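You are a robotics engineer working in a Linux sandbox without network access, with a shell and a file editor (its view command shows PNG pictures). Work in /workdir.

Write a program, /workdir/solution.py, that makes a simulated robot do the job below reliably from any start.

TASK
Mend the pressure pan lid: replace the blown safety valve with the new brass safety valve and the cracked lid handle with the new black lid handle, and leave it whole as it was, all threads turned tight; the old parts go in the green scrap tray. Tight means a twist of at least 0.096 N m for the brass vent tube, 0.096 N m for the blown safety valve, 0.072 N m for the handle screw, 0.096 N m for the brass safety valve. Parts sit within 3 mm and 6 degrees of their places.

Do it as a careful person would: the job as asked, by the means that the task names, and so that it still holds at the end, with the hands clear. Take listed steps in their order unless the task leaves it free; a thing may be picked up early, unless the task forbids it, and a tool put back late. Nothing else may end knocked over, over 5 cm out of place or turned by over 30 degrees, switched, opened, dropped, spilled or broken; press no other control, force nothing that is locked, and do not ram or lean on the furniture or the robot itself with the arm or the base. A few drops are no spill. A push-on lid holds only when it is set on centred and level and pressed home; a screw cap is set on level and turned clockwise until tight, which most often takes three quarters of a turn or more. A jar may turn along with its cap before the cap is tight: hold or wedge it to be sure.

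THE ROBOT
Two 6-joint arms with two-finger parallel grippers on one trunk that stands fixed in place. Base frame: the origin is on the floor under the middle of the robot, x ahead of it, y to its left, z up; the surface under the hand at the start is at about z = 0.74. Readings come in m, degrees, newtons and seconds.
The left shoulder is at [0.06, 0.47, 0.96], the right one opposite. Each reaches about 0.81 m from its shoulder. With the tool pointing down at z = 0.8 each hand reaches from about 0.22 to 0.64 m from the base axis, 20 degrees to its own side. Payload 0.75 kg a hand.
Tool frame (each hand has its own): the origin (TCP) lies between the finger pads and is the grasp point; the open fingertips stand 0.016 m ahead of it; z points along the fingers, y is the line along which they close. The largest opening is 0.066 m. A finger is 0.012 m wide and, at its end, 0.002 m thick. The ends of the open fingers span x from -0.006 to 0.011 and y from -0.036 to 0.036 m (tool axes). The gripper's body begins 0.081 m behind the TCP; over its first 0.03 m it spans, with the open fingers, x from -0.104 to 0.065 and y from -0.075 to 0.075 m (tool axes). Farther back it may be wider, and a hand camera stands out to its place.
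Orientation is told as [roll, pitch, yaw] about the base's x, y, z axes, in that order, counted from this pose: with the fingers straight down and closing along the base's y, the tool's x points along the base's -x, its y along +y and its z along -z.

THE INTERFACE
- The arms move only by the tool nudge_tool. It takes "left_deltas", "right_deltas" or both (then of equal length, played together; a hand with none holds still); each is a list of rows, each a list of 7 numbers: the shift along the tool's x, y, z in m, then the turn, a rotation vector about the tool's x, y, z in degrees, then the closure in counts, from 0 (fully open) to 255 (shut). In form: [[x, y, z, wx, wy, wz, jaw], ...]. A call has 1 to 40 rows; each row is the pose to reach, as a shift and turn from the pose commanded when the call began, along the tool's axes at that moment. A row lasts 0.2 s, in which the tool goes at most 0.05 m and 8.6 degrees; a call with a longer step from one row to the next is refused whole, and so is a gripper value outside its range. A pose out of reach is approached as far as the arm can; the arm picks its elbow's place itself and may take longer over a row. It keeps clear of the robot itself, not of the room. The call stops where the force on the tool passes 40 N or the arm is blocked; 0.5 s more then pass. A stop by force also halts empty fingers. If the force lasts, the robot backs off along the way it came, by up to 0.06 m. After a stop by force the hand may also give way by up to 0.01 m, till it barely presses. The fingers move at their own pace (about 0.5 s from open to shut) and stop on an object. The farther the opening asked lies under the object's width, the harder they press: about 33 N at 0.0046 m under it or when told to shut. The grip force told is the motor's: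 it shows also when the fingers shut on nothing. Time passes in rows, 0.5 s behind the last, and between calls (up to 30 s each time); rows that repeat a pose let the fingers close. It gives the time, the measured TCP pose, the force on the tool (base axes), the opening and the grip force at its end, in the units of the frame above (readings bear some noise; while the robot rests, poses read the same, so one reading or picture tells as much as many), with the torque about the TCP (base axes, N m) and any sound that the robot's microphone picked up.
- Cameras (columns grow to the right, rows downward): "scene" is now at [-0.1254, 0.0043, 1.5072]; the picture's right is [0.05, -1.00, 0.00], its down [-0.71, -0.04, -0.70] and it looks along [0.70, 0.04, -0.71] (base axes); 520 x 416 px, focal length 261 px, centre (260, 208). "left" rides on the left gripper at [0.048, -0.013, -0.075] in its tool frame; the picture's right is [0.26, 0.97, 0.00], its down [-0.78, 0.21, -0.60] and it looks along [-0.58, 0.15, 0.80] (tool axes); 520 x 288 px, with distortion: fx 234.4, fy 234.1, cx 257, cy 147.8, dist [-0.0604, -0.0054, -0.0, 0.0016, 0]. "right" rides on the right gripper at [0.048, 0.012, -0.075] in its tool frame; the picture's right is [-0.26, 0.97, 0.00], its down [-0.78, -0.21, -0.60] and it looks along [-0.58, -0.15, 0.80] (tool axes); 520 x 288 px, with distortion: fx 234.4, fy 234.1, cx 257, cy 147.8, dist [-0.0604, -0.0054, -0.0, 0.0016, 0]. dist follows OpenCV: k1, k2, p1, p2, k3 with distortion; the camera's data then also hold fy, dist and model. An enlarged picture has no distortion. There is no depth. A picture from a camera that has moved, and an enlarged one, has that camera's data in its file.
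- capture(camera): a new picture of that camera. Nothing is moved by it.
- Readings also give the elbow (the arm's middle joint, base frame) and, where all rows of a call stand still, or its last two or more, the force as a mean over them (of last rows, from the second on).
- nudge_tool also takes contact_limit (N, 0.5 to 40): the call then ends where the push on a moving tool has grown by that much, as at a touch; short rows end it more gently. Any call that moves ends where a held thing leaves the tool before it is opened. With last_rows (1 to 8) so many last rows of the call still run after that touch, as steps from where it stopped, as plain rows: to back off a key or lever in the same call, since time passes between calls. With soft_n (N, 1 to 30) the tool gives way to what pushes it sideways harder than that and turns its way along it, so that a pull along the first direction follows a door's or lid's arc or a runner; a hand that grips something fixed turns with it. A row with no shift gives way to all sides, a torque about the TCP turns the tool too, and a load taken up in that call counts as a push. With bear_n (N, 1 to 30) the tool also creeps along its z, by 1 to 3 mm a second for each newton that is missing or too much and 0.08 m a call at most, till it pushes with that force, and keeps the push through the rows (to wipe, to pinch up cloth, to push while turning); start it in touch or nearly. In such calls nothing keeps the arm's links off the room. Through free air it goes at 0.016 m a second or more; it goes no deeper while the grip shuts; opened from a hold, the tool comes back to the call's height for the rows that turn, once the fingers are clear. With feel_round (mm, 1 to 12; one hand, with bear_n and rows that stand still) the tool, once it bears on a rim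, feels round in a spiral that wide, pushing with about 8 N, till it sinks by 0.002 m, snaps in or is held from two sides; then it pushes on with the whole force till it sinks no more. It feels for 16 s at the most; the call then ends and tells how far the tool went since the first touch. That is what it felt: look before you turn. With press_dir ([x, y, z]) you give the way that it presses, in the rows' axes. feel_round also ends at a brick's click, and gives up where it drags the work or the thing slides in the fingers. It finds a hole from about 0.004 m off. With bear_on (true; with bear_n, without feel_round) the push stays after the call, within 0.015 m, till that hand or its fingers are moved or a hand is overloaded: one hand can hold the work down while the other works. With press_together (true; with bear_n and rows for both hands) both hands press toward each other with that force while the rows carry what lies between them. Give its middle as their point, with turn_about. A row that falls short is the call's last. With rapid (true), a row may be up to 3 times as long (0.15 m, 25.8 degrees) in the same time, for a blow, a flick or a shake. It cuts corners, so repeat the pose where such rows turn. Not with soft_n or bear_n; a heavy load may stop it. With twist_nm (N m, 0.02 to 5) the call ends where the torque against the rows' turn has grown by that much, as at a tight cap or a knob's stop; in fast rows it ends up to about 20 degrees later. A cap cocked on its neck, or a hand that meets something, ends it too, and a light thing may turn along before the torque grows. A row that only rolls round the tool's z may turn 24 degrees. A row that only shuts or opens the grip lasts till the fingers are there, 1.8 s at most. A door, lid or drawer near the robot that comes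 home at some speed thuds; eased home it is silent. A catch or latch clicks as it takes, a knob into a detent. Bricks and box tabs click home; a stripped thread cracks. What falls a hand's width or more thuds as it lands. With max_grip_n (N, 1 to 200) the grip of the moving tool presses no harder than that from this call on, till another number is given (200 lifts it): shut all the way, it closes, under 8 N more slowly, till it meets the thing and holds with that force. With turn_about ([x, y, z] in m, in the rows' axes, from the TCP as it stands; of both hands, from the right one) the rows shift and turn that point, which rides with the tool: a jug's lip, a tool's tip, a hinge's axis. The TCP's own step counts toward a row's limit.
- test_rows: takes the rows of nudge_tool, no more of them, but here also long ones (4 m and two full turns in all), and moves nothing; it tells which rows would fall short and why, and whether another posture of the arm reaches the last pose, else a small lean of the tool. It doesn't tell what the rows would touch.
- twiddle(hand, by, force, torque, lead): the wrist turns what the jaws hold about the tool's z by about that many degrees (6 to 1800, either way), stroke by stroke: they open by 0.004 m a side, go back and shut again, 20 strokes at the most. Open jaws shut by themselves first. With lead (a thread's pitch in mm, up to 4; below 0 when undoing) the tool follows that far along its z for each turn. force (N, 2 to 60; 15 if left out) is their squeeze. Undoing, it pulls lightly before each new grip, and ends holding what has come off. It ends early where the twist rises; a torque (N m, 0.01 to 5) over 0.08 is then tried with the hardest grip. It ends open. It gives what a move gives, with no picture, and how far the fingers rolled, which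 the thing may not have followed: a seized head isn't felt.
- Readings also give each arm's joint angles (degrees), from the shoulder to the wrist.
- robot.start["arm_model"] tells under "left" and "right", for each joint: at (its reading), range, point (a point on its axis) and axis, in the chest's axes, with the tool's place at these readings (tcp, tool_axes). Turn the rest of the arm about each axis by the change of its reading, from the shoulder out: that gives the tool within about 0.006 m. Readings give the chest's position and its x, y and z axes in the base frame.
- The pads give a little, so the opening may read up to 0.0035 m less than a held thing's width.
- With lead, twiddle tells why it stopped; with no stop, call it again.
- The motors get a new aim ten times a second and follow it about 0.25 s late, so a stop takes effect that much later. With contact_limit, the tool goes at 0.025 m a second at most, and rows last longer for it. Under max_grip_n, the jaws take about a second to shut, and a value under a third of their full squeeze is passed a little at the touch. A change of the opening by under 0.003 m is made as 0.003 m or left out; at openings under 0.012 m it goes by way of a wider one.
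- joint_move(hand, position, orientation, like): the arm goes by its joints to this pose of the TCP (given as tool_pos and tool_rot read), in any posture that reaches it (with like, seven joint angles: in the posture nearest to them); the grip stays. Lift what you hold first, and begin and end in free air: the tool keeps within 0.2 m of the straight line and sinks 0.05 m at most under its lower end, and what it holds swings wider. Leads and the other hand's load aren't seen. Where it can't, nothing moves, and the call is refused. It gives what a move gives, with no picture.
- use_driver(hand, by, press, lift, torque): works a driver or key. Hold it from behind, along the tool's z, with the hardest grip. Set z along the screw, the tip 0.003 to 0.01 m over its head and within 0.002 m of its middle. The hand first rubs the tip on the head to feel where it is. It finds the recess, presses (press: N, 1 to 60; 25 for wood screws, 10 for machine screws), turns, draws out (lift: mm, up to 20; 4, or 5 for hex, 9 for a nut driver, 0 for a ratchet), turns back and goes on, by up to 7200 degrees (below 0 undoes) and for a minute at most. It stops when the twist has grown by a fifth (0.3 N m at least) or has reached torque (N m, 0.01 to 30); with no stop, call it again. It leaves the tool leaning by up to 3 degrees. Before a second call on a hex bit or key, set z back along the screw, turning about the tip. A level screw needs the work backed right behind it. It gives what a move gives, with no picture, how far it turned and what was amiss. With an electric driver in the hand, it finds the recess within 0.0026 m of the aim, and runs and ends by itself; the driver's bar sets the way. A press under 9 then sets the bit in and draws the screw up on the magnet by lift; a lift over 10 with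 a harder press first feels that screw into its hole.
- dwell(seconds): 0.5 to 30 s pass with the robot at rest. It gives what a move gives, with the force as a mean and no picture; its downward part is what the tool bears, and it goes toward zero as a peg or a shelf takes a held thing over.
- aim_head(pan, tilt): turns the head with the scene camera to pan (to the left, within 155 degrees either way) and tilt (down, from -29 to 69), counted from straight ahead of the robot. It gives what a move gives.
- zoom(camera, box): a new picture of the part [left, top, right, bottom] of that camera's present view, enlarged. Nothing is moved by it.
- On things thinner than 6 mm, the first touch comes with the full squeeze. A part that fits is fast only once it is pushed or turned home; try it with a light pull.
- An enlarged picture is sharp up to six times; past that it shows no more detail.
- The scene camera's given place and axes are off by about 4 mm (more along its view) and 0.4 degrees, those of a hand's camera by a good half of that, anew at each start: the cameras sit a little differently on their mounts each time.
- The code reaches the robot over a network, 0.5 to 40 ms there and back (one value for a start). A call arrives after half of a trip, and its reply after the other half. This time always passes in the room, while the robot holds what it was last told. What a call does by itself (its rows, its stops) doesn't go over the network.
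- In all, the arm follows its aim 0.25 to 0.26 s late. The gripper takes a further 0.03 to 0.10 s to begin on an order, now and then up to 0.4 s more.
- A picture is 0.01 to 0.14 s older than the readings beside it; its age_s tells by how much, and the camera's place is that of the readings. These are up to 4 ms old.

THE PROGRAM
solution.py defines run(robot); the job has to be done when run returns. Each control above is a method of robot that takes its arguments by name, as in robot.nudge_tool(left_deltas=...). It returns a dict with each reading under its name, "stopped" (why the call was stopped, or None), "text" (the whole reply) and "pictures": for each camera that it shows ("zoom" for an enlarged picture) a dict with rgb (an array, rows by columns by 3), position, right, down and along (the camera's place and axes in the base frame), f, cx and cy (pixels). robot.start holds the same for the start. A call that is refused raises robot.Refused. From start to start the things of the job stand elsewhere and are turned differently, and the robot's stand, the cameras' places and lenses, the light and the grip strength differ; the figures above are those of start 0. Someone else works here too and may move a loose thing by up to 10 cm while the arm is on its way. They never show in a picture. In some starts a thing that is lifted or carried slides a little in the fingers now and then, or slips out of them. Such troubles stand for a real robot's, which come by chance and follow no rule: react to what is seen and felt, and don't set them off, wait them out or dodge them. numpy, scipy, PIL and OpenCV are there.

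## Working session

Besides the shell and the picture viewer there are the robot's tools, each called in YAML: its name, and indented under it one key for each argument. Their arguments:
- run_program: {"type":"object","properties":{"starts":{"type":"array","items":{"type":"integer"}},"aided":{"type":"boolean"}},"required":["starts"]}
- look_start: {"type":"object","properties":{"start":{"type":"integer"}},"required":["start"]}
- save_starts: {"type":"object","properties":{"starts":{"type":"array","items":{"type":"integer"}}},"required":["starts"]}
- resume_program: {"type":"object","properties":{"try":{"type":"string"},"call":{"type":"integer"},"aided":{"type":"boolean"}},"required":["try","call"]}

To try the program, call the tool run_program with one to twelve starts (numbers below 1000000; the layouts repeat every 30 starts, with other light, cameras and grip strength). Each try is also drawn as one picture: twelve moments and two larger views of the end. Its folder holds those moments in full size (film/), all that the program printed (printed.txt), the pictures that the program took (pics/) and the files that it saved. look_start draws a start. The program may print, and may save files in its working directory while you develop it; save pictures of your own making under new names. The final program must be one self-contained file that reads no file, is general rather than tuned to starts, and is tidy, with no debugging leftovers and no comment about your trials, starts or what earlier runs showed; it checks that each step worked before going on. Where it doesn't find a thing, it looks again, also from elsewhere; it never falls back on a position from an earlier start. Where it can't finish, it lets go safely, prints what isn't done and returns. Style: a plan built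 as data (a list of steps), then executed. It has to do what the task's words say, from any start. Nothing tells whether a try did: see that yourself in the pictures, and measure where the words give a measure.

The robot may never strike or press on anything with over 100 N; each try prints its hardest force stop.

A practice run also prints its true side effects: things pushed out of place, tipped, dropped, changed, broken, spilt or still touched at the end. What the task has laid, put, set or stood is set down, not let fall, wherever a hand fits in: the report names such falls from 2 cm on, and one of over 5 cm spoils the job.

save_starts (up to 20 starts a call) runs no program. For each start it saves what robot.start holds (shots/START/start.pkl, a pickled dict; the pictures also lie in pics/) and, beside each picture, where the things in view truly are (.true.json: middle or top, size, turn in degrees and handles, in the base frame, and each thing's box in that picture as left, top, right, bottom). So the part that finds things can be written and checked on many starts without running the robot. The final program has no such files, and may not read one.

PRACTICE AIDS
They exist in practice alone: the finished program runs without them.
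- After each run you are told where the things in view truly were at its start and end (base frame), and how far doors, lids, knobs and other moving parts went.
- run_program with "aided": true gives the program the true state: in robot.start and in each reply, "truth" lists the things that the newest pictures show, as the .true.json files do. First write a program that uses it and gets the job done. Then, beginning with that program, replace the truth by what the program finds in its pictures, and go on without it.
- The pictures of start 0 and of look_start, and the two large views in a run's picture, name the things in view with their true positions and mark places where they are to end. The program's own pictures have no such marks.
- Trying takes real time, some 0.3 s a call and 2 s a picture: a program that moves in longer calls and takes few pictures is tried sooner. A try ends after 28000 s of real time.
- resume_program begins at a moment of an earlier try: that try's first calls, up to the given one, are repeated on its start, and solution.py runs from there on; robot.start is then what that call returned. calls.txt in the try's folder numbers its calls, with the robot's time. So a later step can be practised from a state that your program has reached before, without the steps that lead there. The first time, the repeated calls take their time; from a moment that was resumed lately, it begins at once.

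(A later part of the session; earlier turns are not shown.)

```bash
cd /workdir && ls && wc -l src/*.py exp/*.py tools/*.py && cat src/10_geom.py src/20_vision.py
```

```text
exp
exp_old
mk.sh
pics
res.sh
runs
shots
solution.py
src
src_029
src_bak1
src_bak2
src_old
start0
tools
tools_old
view
   207 src/10_geom.py
   262 src/20_vision.py
    71 src/30_models.py
   394 src/40_arm.py
   129 src/50_things.py
   221 src/60_bench.py
   172 src/65_find.py
   370 src/70_handling.py
   274 src/80_job.py
    63 src/90_plan.py
     2 exp/blob.py
   138 exp/dev.py
    27 exp/e1.py
     2 exp/opt.py
    32 exp/truth.py
    31 exp/watch.py
     6 tools/base.py
    51 tools/bundle.py
    21 tools/calls.py
    11 tools/draw.py
    12 tools/layouts.py
    71 tools/mock.py
    18 tools/mockdev.py
    61 tools/mocklib.py
    18 tools/mont.py
    19 tools/rec.py
    33 tools/rp.py
  2716 total
from collections import Counter, namedtuple
from contextlib import suppress
from copy import copy
from itertools import product
from operator import attrgetter

import cv2
import numpy as np
from scipy.linalg import block_diag
from scipy.spatial import ConvexHull
from scipy.spatial.transform import Rotation

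MM = 0.001
TABLE = 0.74
UP = np.array([0.0, 0.0, 1.0])
DOWNWARD = np.diag([-1.0, 1.0, -1.0])


# ---------------------------------------------------------------- poses (4 x 4 matrices)

def turn(degrees):
    """Rotation matrix of a rotation vector in degrees."""
    return cv2.Rodrigues(np.radians(np.asarray(degrees, float)))[0]


def turn_of(rot):
    """Rotation vector in degrees of a rotation matrix."""
    axis = np.array([rot[2, 1] - rot[1, 2], rot[0, 2] - rot[2, 0], rot[1, 0] - rot[0, 1]]) / 2
    sine, cosine = np.sqrt(axis @ axis), (np.trace(rot) - 1) / 2
    if sine < 1e-6 and cosine < 0:
        return Rotation.from_matrix(rot).as_rotvec(degrees=True)
    return axis * np.degrees(np.arctan2(sine, cosine) / sine if sine > 0 else 1.0)


def pose(pos=(0, 0, 0), rot=None):
    out = np.eye(4)
    out[:3, 3] = pos
    if rot is not None:
        out[:3, :3] = rot
    return out


def shift(x=0.0, y=0.0, z=0.0):
    return pose((x, y, z))


def spin(degrees):
    return pose(rot=turn((0, 0, degrees)))


def flat(x, y, z, yaw):
    return pose((x, y, z), turn((0, 0, yaw)))


def inv(a):
    return pose(-a[:3, :3].T @ a[:3, 3], a[:3, :3].T)


def carry(a, points):
    return np.asarray(points, float) @ a[:3, :3].T + a[:3, 3]


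def yaw_of(a):
    return float(np.degrees(np.arctan2(a[1, 0], a[0, 0])))


def wrap(degrees, period=360.0):
    return (degrees + period / 2) % period - period / 2


def unit(v):
    v = np.asarray(v, float)
    return v / np.maximum(np.linalg.norm(v, axis=-1, keepdims=True), 1e-12)


def angle_between(a, b):
    return float(np.degrees(np.arccos(np.clip(unit(a) @ unit(b), -1, 1))))


def align(a, b):
    """The least rotation that takes direction a to direction b."""
    axis = np.cross(unit(a), unit(b))
    if np.linalg.norm(axis) < 1e-9:
        axis = np.cross(unit(a), (0.6, 0.8, 0.01))
    return turn(unit(axis) * angle_between(a, b))


def twist(step, about):
    """The motion of a shift (m) and a turn (degrees) about a point."""
    rot = turn(step[3:])
    return pose(about - rot @ about + step[:3], rot)


def twist_of(motion, about):
    return np.r_[carry(motion, about) - about, turn_of(motion[:3, :3])]


# ---------------------------------------------------------------- shapes (given in mm)

class Solid:
    """A convex body. Its outline counts as an edge, and so does every fold sharper than `fold`.
    One without weight isn't looked for; one that doesn't block is hollow."""

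    def __init__(self, points, fold=28.0, weight=1.0, blocks=True):
        self.points = np.asarray(points, float) * MM
        self.weight, self.blocks = weight, blocks
        hull = ConvexHull(self.points)
        face, corner = np.nonzero(hull.neighbors > np.arange(len(hull.neighbors))[:, None])
        other = hull.neighbors[face, corner]
        normals = hull.equations[:, :3]
        bend = np.degrees(np.arccos(np.clip((normals[face] * normals[other]).sum(1), -1, 1)))
        real = bend > 0.05
        face, corner, other = face[real], corner[real], other[real]
        self.starts = self.points[hull.simplices[face, (corner + 1) % 3]]
        self.ends = self.points[hull.simplices[face, (corner + 2) % 3]]
        self.sides = hull.equations[face], hull.equations[other]
        self.sharp = bend[real] > fold
        self.planes = hull.equations[np.unique(hull.equations.round(6), axis=0, return_index=True)[1]]
        self.middle = (self.points.min(0) + self.points.max(0)) / 2
        self.radius = np.linalg.norm(self.points - self.middle, axis=1).max()

    def moved(self, by):
        other, back = copy(self), inv(by)
        for name in ("points", "starts", "ends", "middle"):
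            setattr(other, name, carry(by, getattr(self, name)))
        other.sides, other.planes = [side @ back for side in self.sides], self.planes @ back
        return other

    def edges(self, eye):
        first, second = (side[:, :3] @ eye + side[:, 3] > 0 for side in self.sides)
        seen = (first != second) | (first & self.sharp)
        return self.starts[seen], self.ends[seen]

    def hides(self, eye, points, margin):
        rays = points - eye
        way = unit(rays)
        near = np.linalg.norm(np.cross(way, self.middle - eye), axis=1) < self.radius + abs(margin)
        out = np.zeros(len(points), bool)
        if near.any():
            slope = rays[near] @ self.planes[:, :3].T
            slope[np.abs(slope) < 1e-12] = 1e-12
            at = -(self.planes[:, :3] @ eye + self.planes[:, 3] - margin) / slope
            enter = np.where(slope < 0, at, 0.0).max(1)
            out[near] = enter < np.where(slope > 0, at, 1.0).min(1)
        return out

    def depth(self, points):
        """How far each point lies outside (at least), or inside where negative."""
        return (points @ self.planes[:, :3].T + self.planes[:, 3]).max(1)


class Ring:
    """A circle drawn on a surface that faces up, such as the rim of a hole."""

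    blocks = False

    def __init__(self, x, y, z, radius, weight=1.0):
        self.points = np.array(circle(radius, z, x, y, 64)) * MM
        self.normal, self.weight = UP, weight

    def moved(self, by):
        other = copy(self)
        other.points, other.normal = carry(by, self.points), by[:3, :3] @ self.normal
        return other

    def edges(self, eye):
        keep = slice(None) if (eye - self.points[0]) @ self.normal > 0 else slice(0)
        return self.points[keep], np.roll(self.points, 1, 0)[keep]


def circle(radius, z, x=0.0, y=0.0, n=48):
    return [(x + radius * np.cos(a), y + radius * np.sin(a), z) for a in np.arange(n) * 2 * np.pi / n]


def lathe(profile, x=0.0, y=0.0, n=48, **options):
    return Solid([p for radius, z in profile for p in circle(radius, z, x, y, n)], **options)


def box(x0, x1, half_y, z0, z1, y=0.0, **options):
    return Solid([(x, y + side, z) for x in (x0, x1) for side in (-half_y, half_y) for z in (z0, z1)], **options)


def rounded(corners, radius, **options):
    """The hull of balls round the given points: only its outline shows."""
    ball = [(radius * np.cos(e) * np.cos(a), radius * np.cos(e) * np.sin(a), radius * np.sin(e))
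            for e in np.radians(np.arange(-90, 91, 30)) for a in np.radians(np.arange(0, 360, 30))]
    return Solid((np.array(corners, float)[:, None] + ball).reshape(-1, 3), fold=180.0, **options)


def moved(model, by):
    return [part.moved(by) for part in model]


def samples(model, step):
    """Points along the edges of a model, about a step apart."""
    points = np.vstack([np.linspace(a, b, int(np.linalg.norm(b - a) / step * 2) + 2)
                        for part in model if part.blocks for a, b in zip(part.starts, part.ends)])
    return points[np.unique((points / step).round(), axis=0, return_index=True)[1]]


def clearance(solids, points, most):
    """How far the points stay from the solids and the table, up to `most`."""
    least, low, high = min(most, points[:, 2].min() - TABLE), points.min(0) - most, points.max(0) + most
    for solid in solids:
        if (solid.middle + solid.radius > low).all() and (solid.middle - solid.radius < high).all():
            least = min(least, solid.depth(points).min())
    return least


# ---------------------------------------------------------------- pictures and edge fitting

GOOD, FAIR = 0.55, 0.35
score_of, cost_of = attrgetter("score"), attrgetter("cost")


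class View:
    """One picture with the pose of its camera in the frame that the models are placed in."""

    def __init__(self, picture, camera=None):
        self.rgb = np.asarray(picture["rgb"])
        self.height, self.width = self.rgb.shape[:2]
        axes = np.array([picture["right"], picture["down"], picture["along"]], float).T
        u, _, v = np.linalg.svd(axes)
        self.camera = pose(picture["position"], u @ v) if camera is None else camera
        self.focal = np.array([picture["f"], picture.get("fy") or picture["f"]], float)
        self.centre = np.array([picture["cx"], picture["cy"]], float)
        dist = picture.get("dist")
        self.dist = np.zeros(5) if dist is None else np.asarray(dist, float)
        self.smooth = cv2.GaussianBlur(self.rgb.astype(np.float32), (0, 0), 0.8)

    @property
    def eye(self):
        return self.camera[:3, 3]

    def bend(self, xy):
        k1, k2, p1, p2, k3 = self.dist
        x, y = xy[..., 0], xy[..., 1]
        r2 = np.minimum(x * x + y * y, 3.0)
        gain = 1 + r2 * (k1 + r2 * (k2 + r2 * k3))
        return np.stack([x * gain + 2 * p1 * x * y + p2 * (r2 + 2 * x * x),
                         y * gain + p1 * (r2 + 2 * y * y) + 2 * p2 * x * y], -1)

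    def project(self, points):
        local = (np.asarray(points, float) - self.eye) @ self.camera[:3, :3]
        return self.bend(local[..., :2] / np.maximum(local[..., 2:], 1e-4)) * self.focal + self.centre

    def rays(self, pixels):
        seen = (np.asarray(pixels, float) - self.centre) / self.focal
        xy = seen.copy()
        for _ in range(8):
            xy += seen - self.bend(xy)
        return np.concatenate([xy, np.ones_like(xy[..., :1])], -1) @ self.camera[:3, :3].T

    def at_height(self, pixels, z):
        rays = self.rays(pixels)
        return self.eye + rays * (z - self.eye[2]) / np.minimum(rays[..., 2:], -1e-6)

    def scale(self, point):
        """Pixels per metre at a point."""
        return self.focal[0] / max((point - self.eye) @ self.camera[:3, 2], 0.01)

    def inside(self, pixels, margin=0.0):
        return ((pixels > margin) & (pixels < np.array([self.width, self.height]) - margin)).all(-1)

    def from_above(self, middle, half, grain):
        """The same picture as a camera here that looks straight down shows it, round a point."""
        focal, size = (self.eye[2] - middle[2]) / grain, int(2 * half / grain)
        centre = size / 2 + (middle - self.eye)[[1, 0]] / grain
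        data = dict(position=self.eye, right=(0, -1, 0), down=(-1, 0, 0), along=-UP, f=focal, cx=centre[0], cy=centre[1])
        grid = np.stack(np.meshgrid(np.arange(size), np.arange(size)), -1) + 0.5
        points = View(dict(data, rgb=self.rgb)).at_height(grid, middle[2])
        return View(dict(data, rgb=self.read(self.rgb, self.project(points))))

    def read(self, image, pixels):
        where = (np.asarray(pixels) - 0.5).astype(np.float32)
        return cv2.remap(image, where[..., 0], where[..., 1], cv2.INTER_LINEAR, borderMode=cv2.BORDER_REPLICATE)


class Outline:
    """Points on those edges of a placed model that a view shows, in the model's frame."""

    def __init__(self, view, model, place, others=(), spacing=4.0, most=700):
        eye = carry(inv(place), view.eye)
        starts, ends, weights = [], [], []
        for part in model:
            if part.weight > 0:
                a, b = part.edges(eye)
                starts.append(a), ends.append(b), weights.append(np.full(len(a), part.weight))
        starts, ends, weights = (np.concatenate(x) for x in (starts, ends, weights))
        a, b = view.project(carry(place, starts)), view.project(carry(place, ends))
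        size = np.array([view.width, view.height])
        outside = (np.maximum(a, b) < 0).any(1) | (np.minimum(a, b) > size).any(1)
        lengths = np.where(outside, 0.0, np.minimum(np.linalg.norm(b - a, axis=1), 2000.0))
        total = np.cumsum(lengths)
        marks = np.arange(0.5, total[-1] if len(total) else 0.0, max(spacing, lengths.sum() / (2 * most)))
        edge = np.searchsorted(total, marks)
        along = (1 - (total[edge] - marks) / lengths[edge])[:, None]
        points = starts[edge] + along * (ends - starts)[edge]
        keep = view.inside(view.project(carry(place, points)), 3)
        keep &= ~hidden(view.eye, carry(place, points), [(model, place)], -0.12 * MM)
        for other, where, margin in others:
            keep &= ~hidden(view.eye, carry(place, points), [(other, where)], margin)
        self.view = view
        self.points, self.weights = points[keep], weights[edge][keep]
        self.tangents = unit((ends - starts)[edge][keep])

    def in_picture(self, place):
        pixels = self.view.project(carry(place, self.points))
        along = unit(self.view.project(carry(place, self.points + 1e-4 * self.tangents)) - pixels)
        return pixels, along, along[:, ::-1] * (1, -1)

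    def match(self, place, spread):
        """For each point the likeliest edge near it: where it is, its normal and how clear it is."""
        reach = int(np.clip(2.5 * spread, 3, 40)) + 2
        pixels, along, across = self.in_picture(place)
        line = pixels[:, None] + across[:, None] * np.arange(-reach - 1, reach + 2)[:, None]
        colour = sum(self.view.read(self.view.smooth, line + step * along[:, None]) for step in (-1.5, 0, 1.5)) / 3
        strength, steep = (np.sqrt(((x[:, 2:] - x[:, :-2]) ** 2).mean(2)) for x in (tone_of(colour), colour))
        strength *= self.view.inside(line[:, 1:-1], 1)
        mid, before, after = strength[:, 3:-3], strength[:, 2:-4], strength[:, 4:-2]
        clear = np.clip(mid - 0.025, 0, None) / (mid + 0.06) * (mid >= before) * (mid > after)
        best = (clear * np.exp(-0.5 * (np.arange(3 - reach, reach - 2) / spread) ** 2)).argmax(1)
        rows, top = np.arange(len(pixels)), best + 3
        for _ in range(2):
            top = top - 1 + np.stack([steep[rows, top + k] for k in (-1, 0, 1)]).argmax(0)
        before, mid, after = (steep[rows, top + k] for k in (-1, 0, 1))
        offsets = top - reach + np.clip(0.5 * (after - before) / np.maximum(2 * mid - before - after, 1e-6), -0.5, 0.5)
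        return pixels + across * offsets[:, None], across, clear[rows, best]


def tone_of(colour):
    return np.log(colour + 22)


def hidden(eye, points, bodies, margin):
    out = np.zeros(len(points), bool)
    for model, place in bodies:
        back = inv(place)
        local_eye, local = carry(back, eye), carry(back, points)
        for part in model:
            if part.blocks and len(points):
                out |= part.hides(local_eye, local, margin)
    return out


Rider = namedtuple("Rider", "model seat expected doubt about")
Fit = namedtuple("Fit", "place score count doubt seats", defaults=(0.0, 0, None, ()))


def doubts(shift_by, turn_by, axes=np.eye(3)):
    """The covariance of a place that is unsure along (m) and round (degrees) three axes."""
    both = np.kron(np.eye(2), axes)
    return both @ np.diag(np.r_[np.broadcast_to(shift_by, 3), np.broadcast_to(turn_by, 3)] ** 2 + 1e-12) @ both.T


def fit(views, model, place, doubt, about=(0, 0, 0), others=(), start=2.0 * MM, expected=None, riders=()):
    """Slide a model onto its edges, and with it the `riders` that have some play on it. `doubt` is how far it
    may stray from `expected`, along and round its own axes at the point `about`; `start` is how far off its
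    edges may be at first. The score is the share of the edges that the pictures confirm."""
    bodies = [Rider(model, place, place if expected is None else expected, doubt, np.asarray(about, float)), *riders]
    seats, slack = [body.seat for body in bodies], np.linalg.cholesky(block_diag(*(body.doubt for body in bodies)))
    for step, share in enumerate((1, 1, 0.7, 0.5, 0.35, 0.25, 0.15, 0.1, 0.05, 0, 0)):
        places = [seats[0]] + [seats[0] @ seat for seat in seats[1:]]
        if step % 4 == 0:
            near = [(body.model, where, 0.0) for body, where in zip(bodies, places)]
            outlines = [(k, Outline(view, body.model or view.model, places[k], [*others, *near[:k], *near[k + 1:]]))
                        for view in views for k, body in enumerate(bodies)]
            outlines = [(k, outline) for k, outline in outlines if len(outline.points) > 3]
        if not outlines:
            return Fit(place)
        rows = []
        for k, outline in outlines:
            view, points = outline.view, carry(places[k], outline.points)
            scale, pixels = view.scale(carry(places[0], about)), view.project(points)
            spread = max(share * start * scale, 1.0, 0.2 * MM * scale)
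            goal, across, clear = outline.match(places[k], spread)
            pull = ((view.project(points + 1e-5 * np.eye(3)[:, None]) - pixels) * across).sum(2).T / 1e-5
            slope = np.zeros((len(points), len(bodies), 2, 3))
            for j in {0, k}:
                lever = points - carry(places[j], bodies[j].about)
                slope[:, j] = np.stack([pull, np.radians(np.cross(lever, pull))], 1) @ places[j][:3, :3]
            worth = min(0.15, 50 / sum(len(other.points) for _, other in outlines if other.view is view))
            rows.append((slope.reshape(len(points), -1), ((goal - pixels) * across).sum(1), clear * outline.weights,
                         outline.weights, np.full(len(points), spread), np.full(len(points), worth)))
        slope, miss, weight, full, spread, worth = (np.concatenate(column) for column in zip(*rows))
        strayed = np.concatenate([twist_of(inv(body.expected) @ seat, body.about) for body, seat in zip(bodies, seats)])
        move, scaled = np.zeros(len(slack)), slope @ slack
        for _ in range(4):
            trust = worth * weight / (spread ** 2 * 0.5 + (miss - slope @ move) ** 2)
            left = np.linalg.inv(scaled.T @ (scaled * trust[:, None]) + np.eye(len(slack)))
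            move = slack @ left @ (scaled.T @ (trust * miss) - np.linalg.solve(slack, strayed))
        seats = [seat @ twist(part, body.about) for body, seat, part in zip(bodies, seats, move.reshape(-1, 6))]
    score = (np.minimum(weight * 2, full) * (np.abs(miss - slope @ move) < 1.2 * spread)).sum() / full.sum()
    return Fit(seats[0], float(score), len(miss), (slack @ left @ slack.T)[:6, :6], seats[1:])


def responses(view, shrink):
    """For eight directions, how clearly an edge runs across each at every pixel of the shrunk picture."""
    small = cv2.resize(tone_of(view.smooth), None, fx=1 / shrink, fy=1 / shrink, interpolation=cv2.INTER_AREA)
    gx, gy = (cv2.Sobel(small, cv2.CV_32F, dx, 1 - dx) / 4 for dx in (1, 0))
    xx, xy, yy = (gx * gx).mean(2), (gx * gy).mean(2), (gy * gy).mean(2)
    strength = np.sqrt(xx + yy)
    clear = np.clip(strength - 0.02, 0, None) / (strength + 0.07)
    maps = []
    for a in np.arange(8) * np.pi / 8:
        share = (xx * np.cos(a) ** 2 + xy * np.sin(2 * a) + yy * np.sin(a) ** 2) / (xx + yy + 1e-9)
        maps.append((clear * (share ** 3 - 0.3)).astype(np.float32))
    return maps


def seek(view, model, places, reach, about=(0, 0, 0), others=(), grain=0.8 * MM, keep=3, level=False, apart=0.0):
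    """Slide the outline of each trial place across the picture by up to `reach`, at its distance or else
    `level`. Gives the best scores with their places, which lie at least `apart` from each other."""
    scale = view.scale(carry(places[0], about))
    shrink = max(1, int(round(grain * scale)))
    span = int(np.ceil(reach * scale / shrink))
    maps = [np.pad(m, span + 1) for m in responses(view, shrink)]
    found, blot = [], max(2, int(apart * scale / shrink))
    for place in places:
        outline = Outline(view, model, place, others, spacing=max(3.0, 1.5 * shrink), most=250)
        if len(outline.points) < 8:
            continue
        pixels, _, across = outline.in_picture(place)
        bins = np.round(np.arctan2(across[:, 1], across[:, 0]) * 8 / np.pi).astype(int) % 8
        total = np.zeros((2 * span + 1,) * 2, np.float32)
        for (u, v), k, weight in zip((pixels / shrink).astype(int) + 1, bins, outline.weights):
            total += weight * maps[k][v:v + 2 * span + 1, u:u + 2 * span + 1]
        total /= outline.weights.sum()
        for _ in range(keep):
            v, u = np.unravel_index(total.argmax(), total.shape)
            point = carry(place, about)
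            pixel = view.project(point) + (np.array([u, v]) - span) * shrink
            there = (view.at_height(pixel, point[2]) if level
                     else view.eye + view.rays(pixel) * view.focal[0] / view.scale(point))
            found.append((float(total[v, u]), pose(there - point) @ place))
            total[max(v - blot, 0):v + blot + 1, max(u - blot, 0):u + blot + 1] = -1
    best = []
    for score, place in sorted(found, key=lambda f: -f[0]):
        if len(best) < keep and all(np.linalg.norm(carry(place, about) - carry(other, about)) >= apart for _, other in best):
            best.append((score, place))
    return best


def find(views, model, place, doubt, about, others, riders=()):
    """Seek a model as far round a place as the doubt allows, then fit it."""
    spread, whole = np.sqrt(np.diag(doubt)), model + [part for rider in riders for part in moved(rider.model, rider.seat)]
    reach = max(min(3 * spread[:3].max(), 35 * MM), 2 * spread[:3].max(), 3 * MM)
    shown = views[0].height / views[0].scale(carry(place, about))
    size = min(max(np.abs(part.points - about).max() for part in whole), shown / 2)
    grain = max(reach / 14, np.radians(spread[3:].max()) * size / 12, 0.3 * MM)
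    pitch = np.degrees(2.5 * grain / size)
    turns = np.array(list(product(*(range(-steps, steps + 1) for steps in (2.5 * spread[3:] / pitch).astype(int)))))
    turns = turns if len(turns) < 150 else turns[np.count_nonzero(turns, axis=1) < 2]
    trials = [place @ twist(np.r_[0, 0, 0, pitch * steps], about) for steps in turns]
    peaks = [start for _, start in seek(views[0], whole, trials, reach, about, others, grain, keep=2)]
    starts = [(start, 4 * grain) for start in [place] + peaks[:1]] + [(start, 1.7 * grain) for start in peaks]
    return max((fit(views, model, start, doubt, about, others, min(off, 0.15 * size), place, riders) for start, off in starts),
               key=score_of)


def find_any(views, model, place, guesses, about, others, riders=()):
    """`find` with ever wider doubts, till the fit is good. Gives the best fit and which doubt led to it."""
    fits = []
    for doubt in guesses:
        fits.append(find(views, model, place, doubt, about, others, riders))
        if fits[-1].score > GOOD:
            break
    which = int(np.argmax([seen.score - 0.04 * k for k, seen in enumerate(fits)]))
    return fits[which], which
```

```bash
cd /workdir && cat src/30_models.py src/40_arm.py
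```

```text
# ---------------------------------------------------------------- the things, in mm
# Every part of the lid is drawn where it sits on the whole lid: origin on the table under the lid's
# middle, x along the handle. Screws and valves have their origin under the middle of the head.

def sections(*cuts):
    return [(x, side * y, z) for x, y, heights in cuts for side in (-1, 1) for z in heights]


def pair(corners, opening, **options):
    return [Solid([(x, side * (opening / MM / 2 + y), z) for x, y, z in corners], **options) for side in (-1, 1)]


def basin(half_x, half_y, corner, wall, top, chamfer=0):
    """A tray: its outline, its floor and its four walls."""
    outline = [p for x in (-1, 1) for y in (-1, 1) for z, inset in ((0, chamfer), (2 * chamfer, 0), (top, 0))
               for p in circle(corner - inset, z, x * (half_x - corner), y * (half_y - corner), 24)]
    return ([Solid(outline, fold=60, blocks=False), box(-half_x + 3, half_x - 3, half_y - 3, 0, 4, weight=0)]
            + [box(side * half_x, side * (half_x - wall), half_y - corner / 2, 0, top, weight=0) for side in (-1, 1)]
            + [box(corner / 2 - half_x, half_x - corner / 2, wall / 2, 0, top, side * (half_y - wall / 2), weight=0)
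               for side in (-1, 1)])


FINGER_END = [(-1.7, -0.07, 16), (8.34, -0.07, 16), (-1.7, 1.5, 16), (8.34, 1.5, 16)]
FINGER_TIP = FINGER_END + [(-12.2, 2.8, -14), (13, 2.8, -14), (-4, 19, -14), (14.2, 14.8, -14)]
FINGER = FINGER_END + [(-30.4, 7.8, -66), (21.1, 7.8, -66), (-8, 49.3, -66), (24.4, 37.8, -66)]
KNUCKLE = [(x, y, z) for y in (9, 27) for x, z in ((15, -24.5), (21.5, -39), (27.7, -51), (12, -70), (0, -70))]
FINGER_POINTS = np.vstack([samples(pair(FINGER_TIP, 0)[1:], 3.5 * MM), samples(pair(FINGER, 0)[1:] + pair(KNUCKLE, 0)[1:], 12 * MM)])
BODY_POINTS = MM * np.array([(x, y, -74) for x in np.linspace(-110, 70, 10) for y in np.linspace(-80, 80, 7)]
                            + [(x, y, -115) for x in (-110, 70) for y in np.linspace(-80, 80, 7)]
                            + [(x, y, -57) for x in (45, 70) for y in (-35, 0, 35)])
TIP = np.array([0.0, 0.0, 16 * MM])


def fingers(opening):
    return pair(FINGER_TIP, opening, fold=180)


def hand(opening):
    return pair(FINGER, opening, weight=0) + pair(KNUCKLE, opening, weight=0)


def hand_points(opening):
    finger = FINGER_POINTS + (0, opening / 2, 0)
    return np.vstack([finger, finger * (1, -1, 1), BODY_POINTS])


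SCREW = [lathe([(4.5, 0), (4.5, 2.8), (3.64, 4)]), Ring(0, 0, 4, 2.75), lathe([(2, -18), (2.5, -17.3), (2.5, 0)], fold=60, weight=2)]
SLOT = MM * np.array([[[(r, side * y, 1.15 * r - 3.15) for r in np.linspace(0.9, 2.45, 6)] for side in (-1, 1)] for y in (0.54, 0.78)])
VALVE = [lathe([(10.35, 0), (10.35, 10.9)], n=6), lathe([(4.45, 10.9), (4.45, 12)]), lathe([(3.9, -7), (3.9, 0)])]
GUARD = [box(77, 121, 13, 50, 52), box(121, 123, 16.8, 50, 72)] + [Ring(x, 0, 52, 3.33) for x in (86, 110)]
HANDLE = [box(74, 124, 15, 36, 50),
          rounded(sections((36, 9.24, (53.2, 54.4)), (71.1, 11.94, (53.2, 54.4))), 3),
          rounded(sections((127.5, 10.7, (36.1, 46)), (160.6, 8.07, (36.1, 46))), 4),
          rounded(sections((160.6, 8.07, (36.1, 46)), (242, 11.4, (36.1, 46)), (247.4, 9.25, (36.1, 46)),
                           (250.9, 5.7, (36.1, 46))), 4),
          rounded(sections((235.9, 7.55, (3, 36)), (245.2, 7.55, (3, 36))), 3)]
HANDLE += [Ring(x, 0, 50, 3.16) for x in (86, 110)]
LID = [lathe([(98.3, 0), (98.3, 17.9)], n=96), lathe([(88.05, 20.3), (75.1, 26.6)], n=96),
       lathe([(11, 26.7), (9.5, 36.4)]), lathe([(10.5, 28.7), (9.53, 36.4)], 46), Ring(46, 0, 36.4, 4.4),
       box(75.4, 121.8, 13.55, 21, 36), lathe([(14.67, 46.7), (14.67, 67.85), (7.8, 71.4)]), lathe([(7.8, 71.4), (7.8, 80.7)])]
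LID += [part for x in (86, 110) for part in (lathe([(4.82, 36), (4.82, 39.8), (4, 41.45)], x), Ring(x, 0, 41.45, 2.6))]
STUDS = 5.4 * MM
RACK_TOP, RACK_HOLES = 19.0, ((-30.3, 3.1), (-70.4, 3.1), (-115.5, 4.45))
TRAY = basin(160, 110, 17, 5, 12.5) + [box(-134, -12.3, 13, 4, RACK_TOP), box(-66.3, -50.6, 19.5, 4, 40, 65.5)]
TRAY += [Ring(x, 0, RACK_TOP, radius, weight=2) for x, radius in RACK_HOLES]
SCRAP = basin(149.3, 79.2, 14, 4, 29, 2)
DRIVER = moved([lathe([(10, -101), (15.5, -95), (16, -55), (14, -30), (10.5, -17)], n=24, fold=180),
                lathe([(10.5, -17), (11, -5), (7, 0)], n=24, fold=180), lathe([(2.5, 0), (2.5, 102)], n=12, fold=180)],
               pose((0, 0, 13 * MM), turn((0, 93.4, 0))))


# ---------------------------------------------------------------- the arms

JOINTS = [0, 1, 3, 4, 5, 6]
LEAD_UP = np.array([0.10, 0.52, 0.32, 0.10, 0.12, 0.10])
LEAD_DOWN = np.array([0.10, 0.98, 0.30, 0.10, 0.12, 0.10])
MOST_LEAD = np.array([1.0, 2.5, 1.5, 0.6, 0.6, 0.6])
LEAD_AT_REST = (LEAD_UP - LEAD_DOWN) / 2
SOFTNESS = np.array([0.1, 0.22, 0.18, 0.0, 0.0, 0.0])
OFFSET_DOUBT = np.array([1.0, 1.0, 1.0, 2.0, 2.0, 2.0])
STICK = np.array([0.08, 0.12, 0.12, 0.10, 0.10, 0.10])
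JOINT_CHOICES = [[j for j in range(6) if k >> j & 1] for k in range(1, 64)]
SHUT = 255.0
WRIST = np.array([0.0, 0.0, -0.2])


def jaw_for(opening):
    return float(np.interp(opening / MM, [0.0, 11.8, 14.0, 26.9, 45.1, 66.1], [SHUT, 210, 200, 150, 80, 0]))


class Trouble(Exception):
    """A step did not work."""


class Link:
    """Calls the robot and keeps its newest readings."""

    def __init__(self, robot):
        self.robot, self.now, self.arms = robot, robot.start, []

    def call(self, control, **arguments):
        reply = getattr(self.robot, control)(**arguments)
        if "left_tool_pos" in reply:
            self.now = reply
            for arm in self.arms:
                arm.read()
        return reply

    def picture(self, camera):
        return self.call("capture", camera=camera)["pictures"][camera]

    def enlarged(self, camera, lens, point, span):
        """A picture that is about `span` high at a point. `lens` is the camera's whole view."""
        times = min(lens.height / (span * lens.scale(point)), 6.0)
        if times < 1.1:
            return self.picture(camera)
        half = np.array([lens.width, lens.height]) / times / 2
        middle = np.clip(lens.project(point), half, (lens.width, lens.height) - half)
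        corners = [float(x) for x in (*(middle - half), *(middle + half))]
        return self.call("zoom", camera=camera, box=corners)["pictures"]["zoom"]


class Chain:
    """The kinematics of one arm, angles in degrees."""

    def __init__(self, model, chest):
        self.zero = np.array(model["at"])[JOINTS]
        self.limits = np.array(model["range"])[JOINTS]
        self.points = carry(chest, np.array(model["point"])[JOINTS])
        self.axes = unit(np.array(model["axis"])[JOINTS]) @ chest[:3, :3].T
        u, _, v = np.linalg.svd(np.array(model["tool_axes"]).T)
        self.end = chest @ pose(model["tcp"], u @ v)

    def walk(self, joints):
        """The tool's pose, and a point on each joint's axis with its direction."""
        motion, points, axes = np.eye(4), [], []
        for point, axis, angle in zip(self.points, self.axes, joints - self.zero):
            points.append(carry(motion, point)), axes.append(motion[:3, :3] @ axis)
            rot = turn(axis * angle)
            motion = motion @ pose(point - rot @ point, rot)
        return motion @ self.end, np.array(points), np.array(axes)

    def forward(self, joints):
        return self.walk(joints)[0]

    def slopes(self, joints, point):
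        """How a point that rides with the tool shifts (m) and turns (degrees) for a degree of each joint."""
        _, points, axes = self.walk(joints)
        return np.vstack([np.radians(np.cross(axes, point - points)).T, axes.T])

    def solve(self, goal, joints):
        """The joint angles nearest to the given ones that reach a pose, or None."""
        joints, weights = np.array(joints, float), np.array([300.0] * 3 + [1.0] * 3)
        for _ in range(25):
            here = self.forward(joints)
            miss = twist_of(goal @ inv(here), here[:3, 3]) * weights
            if np.abs(miss).max() < 2e-3:
                return joints
            slopes = self.slopes(joints, here[:3, 3]) * weights[:, None]
            step = np.linalg.solve(slopes.T @ slopes + 1e-4 * np.eye(6), slopes.T @ miss)
            joints += step * min(1.0, 20 / max(np.abs(step).max(), 1e-9))
        return None


def between(a, b, share):
    return pose(a[:3, 3] + share * (b[:3, 3] - a[:3, 3]),
                turn(share * turn_of(b[:3, :3] @ a[:3, :3].T)) @ a[:3, :3])


def gap(a, b):
    """How far two poses lie apart, in m and in degrees."""
    return np.linalg.norm(a[:3, 3] - b[:3, 3]), np.linalg.norm(turn_of(a[:3, :3].T @ b[:3, :3]))


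class Arm:
    """One arm with its hand and camera.

    The joints truly stand a few degrees off their readings; `offsets` is learnt from every look at a
    thing that lies level. They also stick, so `aim`, their command, is kept ahead of them."""

    def __init__(self, link, side):
        self.link, self.side = link, side
        start = link.robot.start
        chest = pose(start["chest position"], np.array(start["chest axes"], float).T)
        self.chain = Chain(start["arm_model"][side], chest)
        self.offsets, self.doubt = np.zeros(6), np.diag(OFFSET_DOUBT ** 2)
        self.learnt_at = None
        self.jaw, self.touching, self.calibrated = 0.0, False, False
        self.read()
        self.lens = View(start["pictures"][side])
        self.mount = inv(self.told) @ self.lens.camera
        self.aim = self.joints + self.felt_lead()
        link.arms.append(self)

    def reading(self, name):
        return np.array(self.link.now[f"{self.side}_{name}"], float)

    def read(self):
        rot = Rotation.from_euler("xyz", self.reading("tool_rot"), degrees=True).as_matrix() @ DOWNWARD
        self.told = pose(self.reading("tool_pos"), rot)
        angles = self.reading("joint angles")[JOINTS]
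        solved = self.chain.solve(self.told, angles)
        self.joints = angles if solved is None else solved
        self.opening = float(self.reading("opening"))
        self.force = self.reading("mean force" if f"{self.side}_mean force" in self.link.now else "wrist_force")
        self.torque = float(-self.reading("torque") @ rot[:, 2])

    def felt_lead(self):
        """How far the commands lead the joints, by the force reading. Friction shows in it only by half."""
        wrist = self.chain.walk(self.joints)[1][4]
        torques = -np.degrees(self.force @ self.chain.slopes(self.joints, wrist)[:3])
        return SOFTNESS * torques * (1 if self.touching else 2)

    @property
    def place(self):
        return self.chain.forward(self.joints + self.offsets)

    def distance(self, points):
        """How far points lie from the shoulder, seen from above."""
        return np.linalg.norm((points - self.chain.points[0])[..., :2], axis=-1)

    def joints_for(self, goal, near):
        joints = self.chain.solve(goal, near + self.offsets)
        return None if joints is None else joints - self.offsets

    def posture(self, goal):
        """The joint angles that reach a pose with the elbow up and the wrist bent down, or None."""
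        chain, joints = self.chain, self.chain.zero.copy()
        if self.distance(carry(goal, WRIST)) > 0.59:
            return None
        bearings = [np.degrees(np.arctan2(*(a[:3, 3] - chain.points[0])[1::-1])) for a in (chain.end, goal)]
        joints[0] += (bearings[1] - bearings[0]) * np.sign(chain.axes[0][2])
        here, _, axes = chain.walk(joints)
        rest = goal[:3, :3] @ (align(here[:3, 2], goal[:3, 2]) @ here[:3, :3]).T
        joints[5] += turn_of(rest) @ goal[:3, 2] * np.sign(axes[5] @ here[:3, 2])
        joints = self.joints_for(goal, joints)
        if joints is None:
            return None
        joints[5] = wrap(joints[5])
        inside = (joints > chain.limits[:, 0] + 4) & (joints < chain.limits[:, 1] - 4)
        return joints if inside.all() and joints[0] < 70 and joints[2] > 25 and joints[4] > 8 and abs(joints[3]) < 110 else None

    def strain(self, goal):
        """How awkward a pose is for the arm: 0 where it is easy, infinite out of reach."""
        joints = self.posture(goal)
        if joints is None:
            return np.inf
        over = np.array([3 * (joints[0] - 64), 72 - joints[2], joints[2] - 140, 35 - joints[4], joints[4] - 110,
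                         abs(joints[3]) - 55, abs(joints[5]) - 145])
        return float(((np.maximum(over, 0) / 12) ** 2).sum() + (joints[5] / 250) ** 2)

    # ------------------------------------------------------------ moving

    def set_jaw(self, opening):
        if opening is not None:
            self.jaw = jaw_for(opening)

    def play(self, aims, jaws=None, **options):
        """One call through the given joint commands. Gives why it was stopped, or None."""
        back = inv(self.chain.forward(self.aim))
        steps = [back @ self.chain.forward(aim) for aim in aims]
        jaws = [self.jaw] * len(aims) if jaws is None else jaws
        rows = [[float(x) for x in (*step[:3, 3], *turn_of(step[:3, :3]), jaw)] for step, jaw in zip(steps, jaws)]
        stopped = self.link.call("nudge_tool", **{f"{self.side}_deltas": rows}, **options)["stopped"]
        lead = self.felt_lead()
        if not stopped:
            asked = aims[-1] - self.joints
            lead = asked if self.touching else np.where(SOFTNESS > 0, (asked + lead) / 2, np.clip(asked, -LEAD_UP, LEAD_UP))
        self.aim = self.joints + np.clip(lead, -MOST_LEAD, MOST_LEAD)
        return stopped

    def run(self, aims, jaws=None):
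        stopped = self.play(aims, jaws)
        if stopped:
            raise Trouble(f"the {self.side} arm stopped: {stopped}")

    def route(self, goals, pace, turn_pace):
        """Joint commands along straight lines through the goals, each joint led by what it sticks."""
        aims, here, joints, lead = [], self.place, self.joints, self.aim - self.joints
        for goal in goals:
            length, angle = gap(here, goal)
            rows = int(max(1, np.ceil(length / pace), np.ceil(angle / turn_pace)))
            for row in range(1, rows + 1):
                reached = self.joints_for(between(here, goal, row / rows), joints)
                if reached is None:
                    raise Trouble(f"a place is out of the {self.side} arm's reach")
                way = reached - joints
                lead = lead + np.minimum(np.abs(way) * rows / 0.1, 1) * (np.where(way > 0, LEAD_UP, -LEAD_DOWN) - lead)
                aims.append(reached + lead)
                joints = reached
            here = goal
        return aims

    def move(self, *goals, opening=None, pace=0.025, turn_pace=6.0):
        self.set_jaw(opening)
        self.touching = False
        aims = self.route(goals, pace, turn_pace)
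        for part in np.array_split(np.array(aims), int(np.ceil(len(aims) / 24))):
            self.run(list(part))

    def push(self, newtons):
        """What the joint commands must lead by to press straight down."""
        return -newtons * SOFTNESS * np.degrees(self.chain.slopes(self.joints, self.told[:3, 3])[2])

    def bear(self, newtons=0.0):
        """Take the strain off the joints, so that they don't creep on, and leave a push straight down."""
        self.touching = newtons > 0
        self.play([self.joints + LEAD_AT_REST + self.push(newtons)] * 3)

    def step(self, chosen, by, rows=1):
        """Turn only the chosen joints."""
        aim, way = self.joints + LEAD_AT_REST, np.zeros(6)
        aim[chosen] = self.joints[chosen] + np.where(by > 0, LEAD_UP[chosen], -LEAD_DOWN[chosen])
        way[chosen] = by
        rows = max(rows, int(np.ceil(np.abs(by).sum() / 3)))
        self.run([aim + way * min(row / rows, 1) for row in range(rows + 2)])

    def slopes(self, point):
        return self.chain.slopes(self.joints + self.offsets, carry(self.place, point))

    def miss(self, goal, point):
        """The shift and turn, in the base frame, that would take a point of the tool to its goal."""
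        return twist_of(goal @ inv(self.place), carry(self.place, point))

    def settle(self, goal, point=TIP, within=1.2 * MM):
        """Small steps, each by the joints that suit it best, till the tool is near its goal."""
        self.touching = False
        weights = np.array([1 / within] * 3 + [1.5] * 3)
        for _ in range(4):
            want, slopes = self.miss(goal, point) * weights, self.slopes(point) * weights[:, None]
            if np.abs(want).max() < 1:
                break
            options = []
            for chosen in JOINT_CHOICES:
                part = slopes[:, chosen]
                step = np.linalg.lstsq(part, want, rcond=None)[0]
                options.append((((part @ step - want) ** 2).sum() + ((part * STICK[chosen]) ** 2).sum(), chosen, step))
            _, chosen, step = min(options, key=lambda option: option[0])
            self.step(chosen, 0.9 * step)

    def line_up(self, goal, point=TIP, sinking=False, within=0.35 * MM):
        """Turn the wrist, which hardly sticks, till a point of the tool is right over its goal, or till
        `sink` would take it there."""
        self.touching = False
        weights = np.array([1 / within, 1 / within, 2.5])
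        for _ in range(7):
            miss, slopes = self.miss(goal, point), self.slopes(point)
            way = slopes[:, 1] / slopes[2, 1] if sinking else np.eye(6)[2]
            miss = (miss - way * miss[2])[[0, 1, 5]] * weights
            slopes = (slopes - np.outer(way, slopes[2]))[[0, 1, 5], 3:] * weights[:, None]
            if np.abs(miss).max() < 1:
                break
            by = np.linalg.solve(slopes.T @ slopes + 0.3 * np.eye(3), slopes.T @ miss)
            useful = np.abs(by) * np.linalg.norm(slopes, axis=0) > 0.4
            if useful.any():
                self.step(np.arange(3, 6)[useful], by[useful])

    def height(self, point=TIP):
        return carry(self.place, point)[2]

    def plumb(self, level, point=TIP):
        """Take a point straight up or down to a height, by the shoulder and the wrist alone."""
        way = level - self.height(point)
        self.touching = False
        by = np.linalg.lstsq(self.slopes(point)[:3, [1, 3, 4]], way * UP, rcond=0.05)[0]
        self.step([1, 3, 4], by, rows=1 + int(abs(way) / (3 * MM)))

    def sink(self, level, point=TIP, spare=0.0):
        """Lower a point to a height by the shoulder alone, pressing lightly on what stops it. Gives how
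        far above that height it stays."""
        for extra in (0.0, spare):
            way = level - self.height(point)
            if way < -0.3 * MM:
                self.touching = True
                self.step([1], np.array([(way - extra) / self.slopes(point)[2, 1]]), rows=1 + int(-way / (2.5 * MM)))
        return self.height(point) - level

    def grip(self, opening):
        """Move only the fingers. Gives the opening reached."""
        self.set_jaw(opening)
        self.play([self.aim] * 2)
        return self.opening

    def rolled(self, degrees):
        """The present command with the hand rolled clockwise, as seen from above."""
        _, _, axes = self.chain.walk(self.joints)
        return self.aim + np.r_[np.zeros(5), degrees * np.sign(axes[5] @ self.told[:3, 2])]

    def roll_rows(self, start, end, jaw, pace=23.5, push=0.0):
        steps = max(1, int(np.ceil(abs(end - start) / pace)))
        return [(self.rolled(start + (end - start) * (k + 1) / steps) + push, jaw) for k in range(steps)]

    def strokes(self, starts, end):
        """For each start: roll there with open fingers, grip and roll to `end`, in degrees from the present roll.
        Ends holding. Gives why it was stopped, or None."""
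        rows, angle = [], 0.0
        for start in starts:
            rows += self.roll_rows(angle, angle, self.jaw) + self.roll_rows(angle, start, self.jaw) + self.roll_rows(start, start, SHUT)
            rows += self.roll_rows(start, end, SHUT) + self.roll_rows(end, end, SHUT)
            angle = end
        return self.play(*zip(*rows))

    def roll(self, degrees, pace=23.5, **options):
        """Roll clockwise and stay. Gives why the roll was stopped, or None."""
        aims = [aim for aim, _ in self.roll_rows(0.0, degrees, self.jaw, pace)]
        return self.play(aims + aims[-1:], **options)

    # ------------------------------------------------------------ seeing

    def views(self, point, *spans):
        """Pictures that are about so high at a point."""
        self.lens.camera = self.place @ self.mount
        return [View(self.link.enlarged(self.side, self.lens, point, span), self.lens.camera) for span in spans]

    def in_view(self):
        """The hand, as something that hides other things."""
        return hand(self.opening), self.place, 0.5 * MM

    def sight(self, views, model, place, about, strays, others, riders):
        """Fit a thing that lies level, and improve the joint offsets by it. Each of `strays` is a guess at
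        how far (m, degrees) it may lie from `place`; the later ones serve where the first fits poorly."""
        doubt = np.zeros((10, 10))
        doubt[:6, :6] = self.doubt
        if self.learnt_at is not None:
            travel = np.abs(self.joints - self.learnt_at)
            doubt[:6, :6] += np.diag(0.02 ** 2 + (0.004 * travel) ** 2 + (0.002 * travel[:5].sum()) ** 2)
        slopes = np.zeros((6, 10))
        slopes[:, :6] = -self.chain.slopes(self.joints + self.offsets, carry(place, about))
        slopes[:3, 6:9], slopes[5, 9] = np.eye(3), 1.0
        slopes = np.kron(np.eye(2), place[:3, :3].T) @ slopes
        priors = [doubt + np.diag([0.0] * 6 + [far, far, 0.4 * MM, turned]) ** 2 for far, turned in strays]
        spreads = [slopes @ prior @ slopes.T + doubts(0.2 * MM, 0.1) for prior in priors]
        seen, which = find_any(views, model, place, spreads, about, others, riders)
        if seen.score < FAIR:
            return seen
        gain = priors[which] @ slopes.T @ np.linalg.inv(spreads[which])
        change = gain @ twist_of(inv(place) @ seen.place, about)
        self.doubt = (priors[which] - gain @ (spreads[which] - seen.doubt) @ gain.T)[:6, :6]
        before = self.place
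        self.offsets, self.learnt_at = self.offsets + change[:6], self.joints
        for view in views:
            view.camera = self.place @ self.mount
        found = self.place @ inv(before) @ seen.place
        level = spin(yaw_of(found))
        return seen._replace(place=pose(carry(found, about) - carry(level, about)) @ level)

    def calibrate(self):
        """Find how the camera sits on its mount, from how it sees the fingers."""
        about, groups = np.array([0.003, 0, 0.016]), []
        for opening in (0.014, 0.05):
            self.grip(opening)
            tips = [about] if opening < 0.02 else [about + (0, side * self.opening / 2, 0) for side in (-1, 1)]
            views = [self.views(carry(self.place, tip - (0, 0, 0.006)), 0.034)[0] for tip in tips]
            for view in views:
                view.camera, view.model = self.mount, fingers(self.opening)
            groups += views
        tries = [fit(groups, None, place, doubts(3 * MM, 0.25), self.mount[:3, 3], expected=np.eye(4), start=3 * MM)
                 for _, place in seek(groups[0], groups[0].model, [np.eye(4)], 7 * MM, about, grain=0.3 * MM)]
        best = fit(groups, None, max(tries, key=score_of).place, doubts(15 * MM, 0.25), self.mount[:3, 3],
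                   expected=np.eye(4), start=0.6 * MM)
        if best.score < FAIR:
            raise Trouble(f"the {self.side} camera does not show the fingers clearly")
        self.mount, self.calibrated = inv(best.place) @ self.mount, True
```

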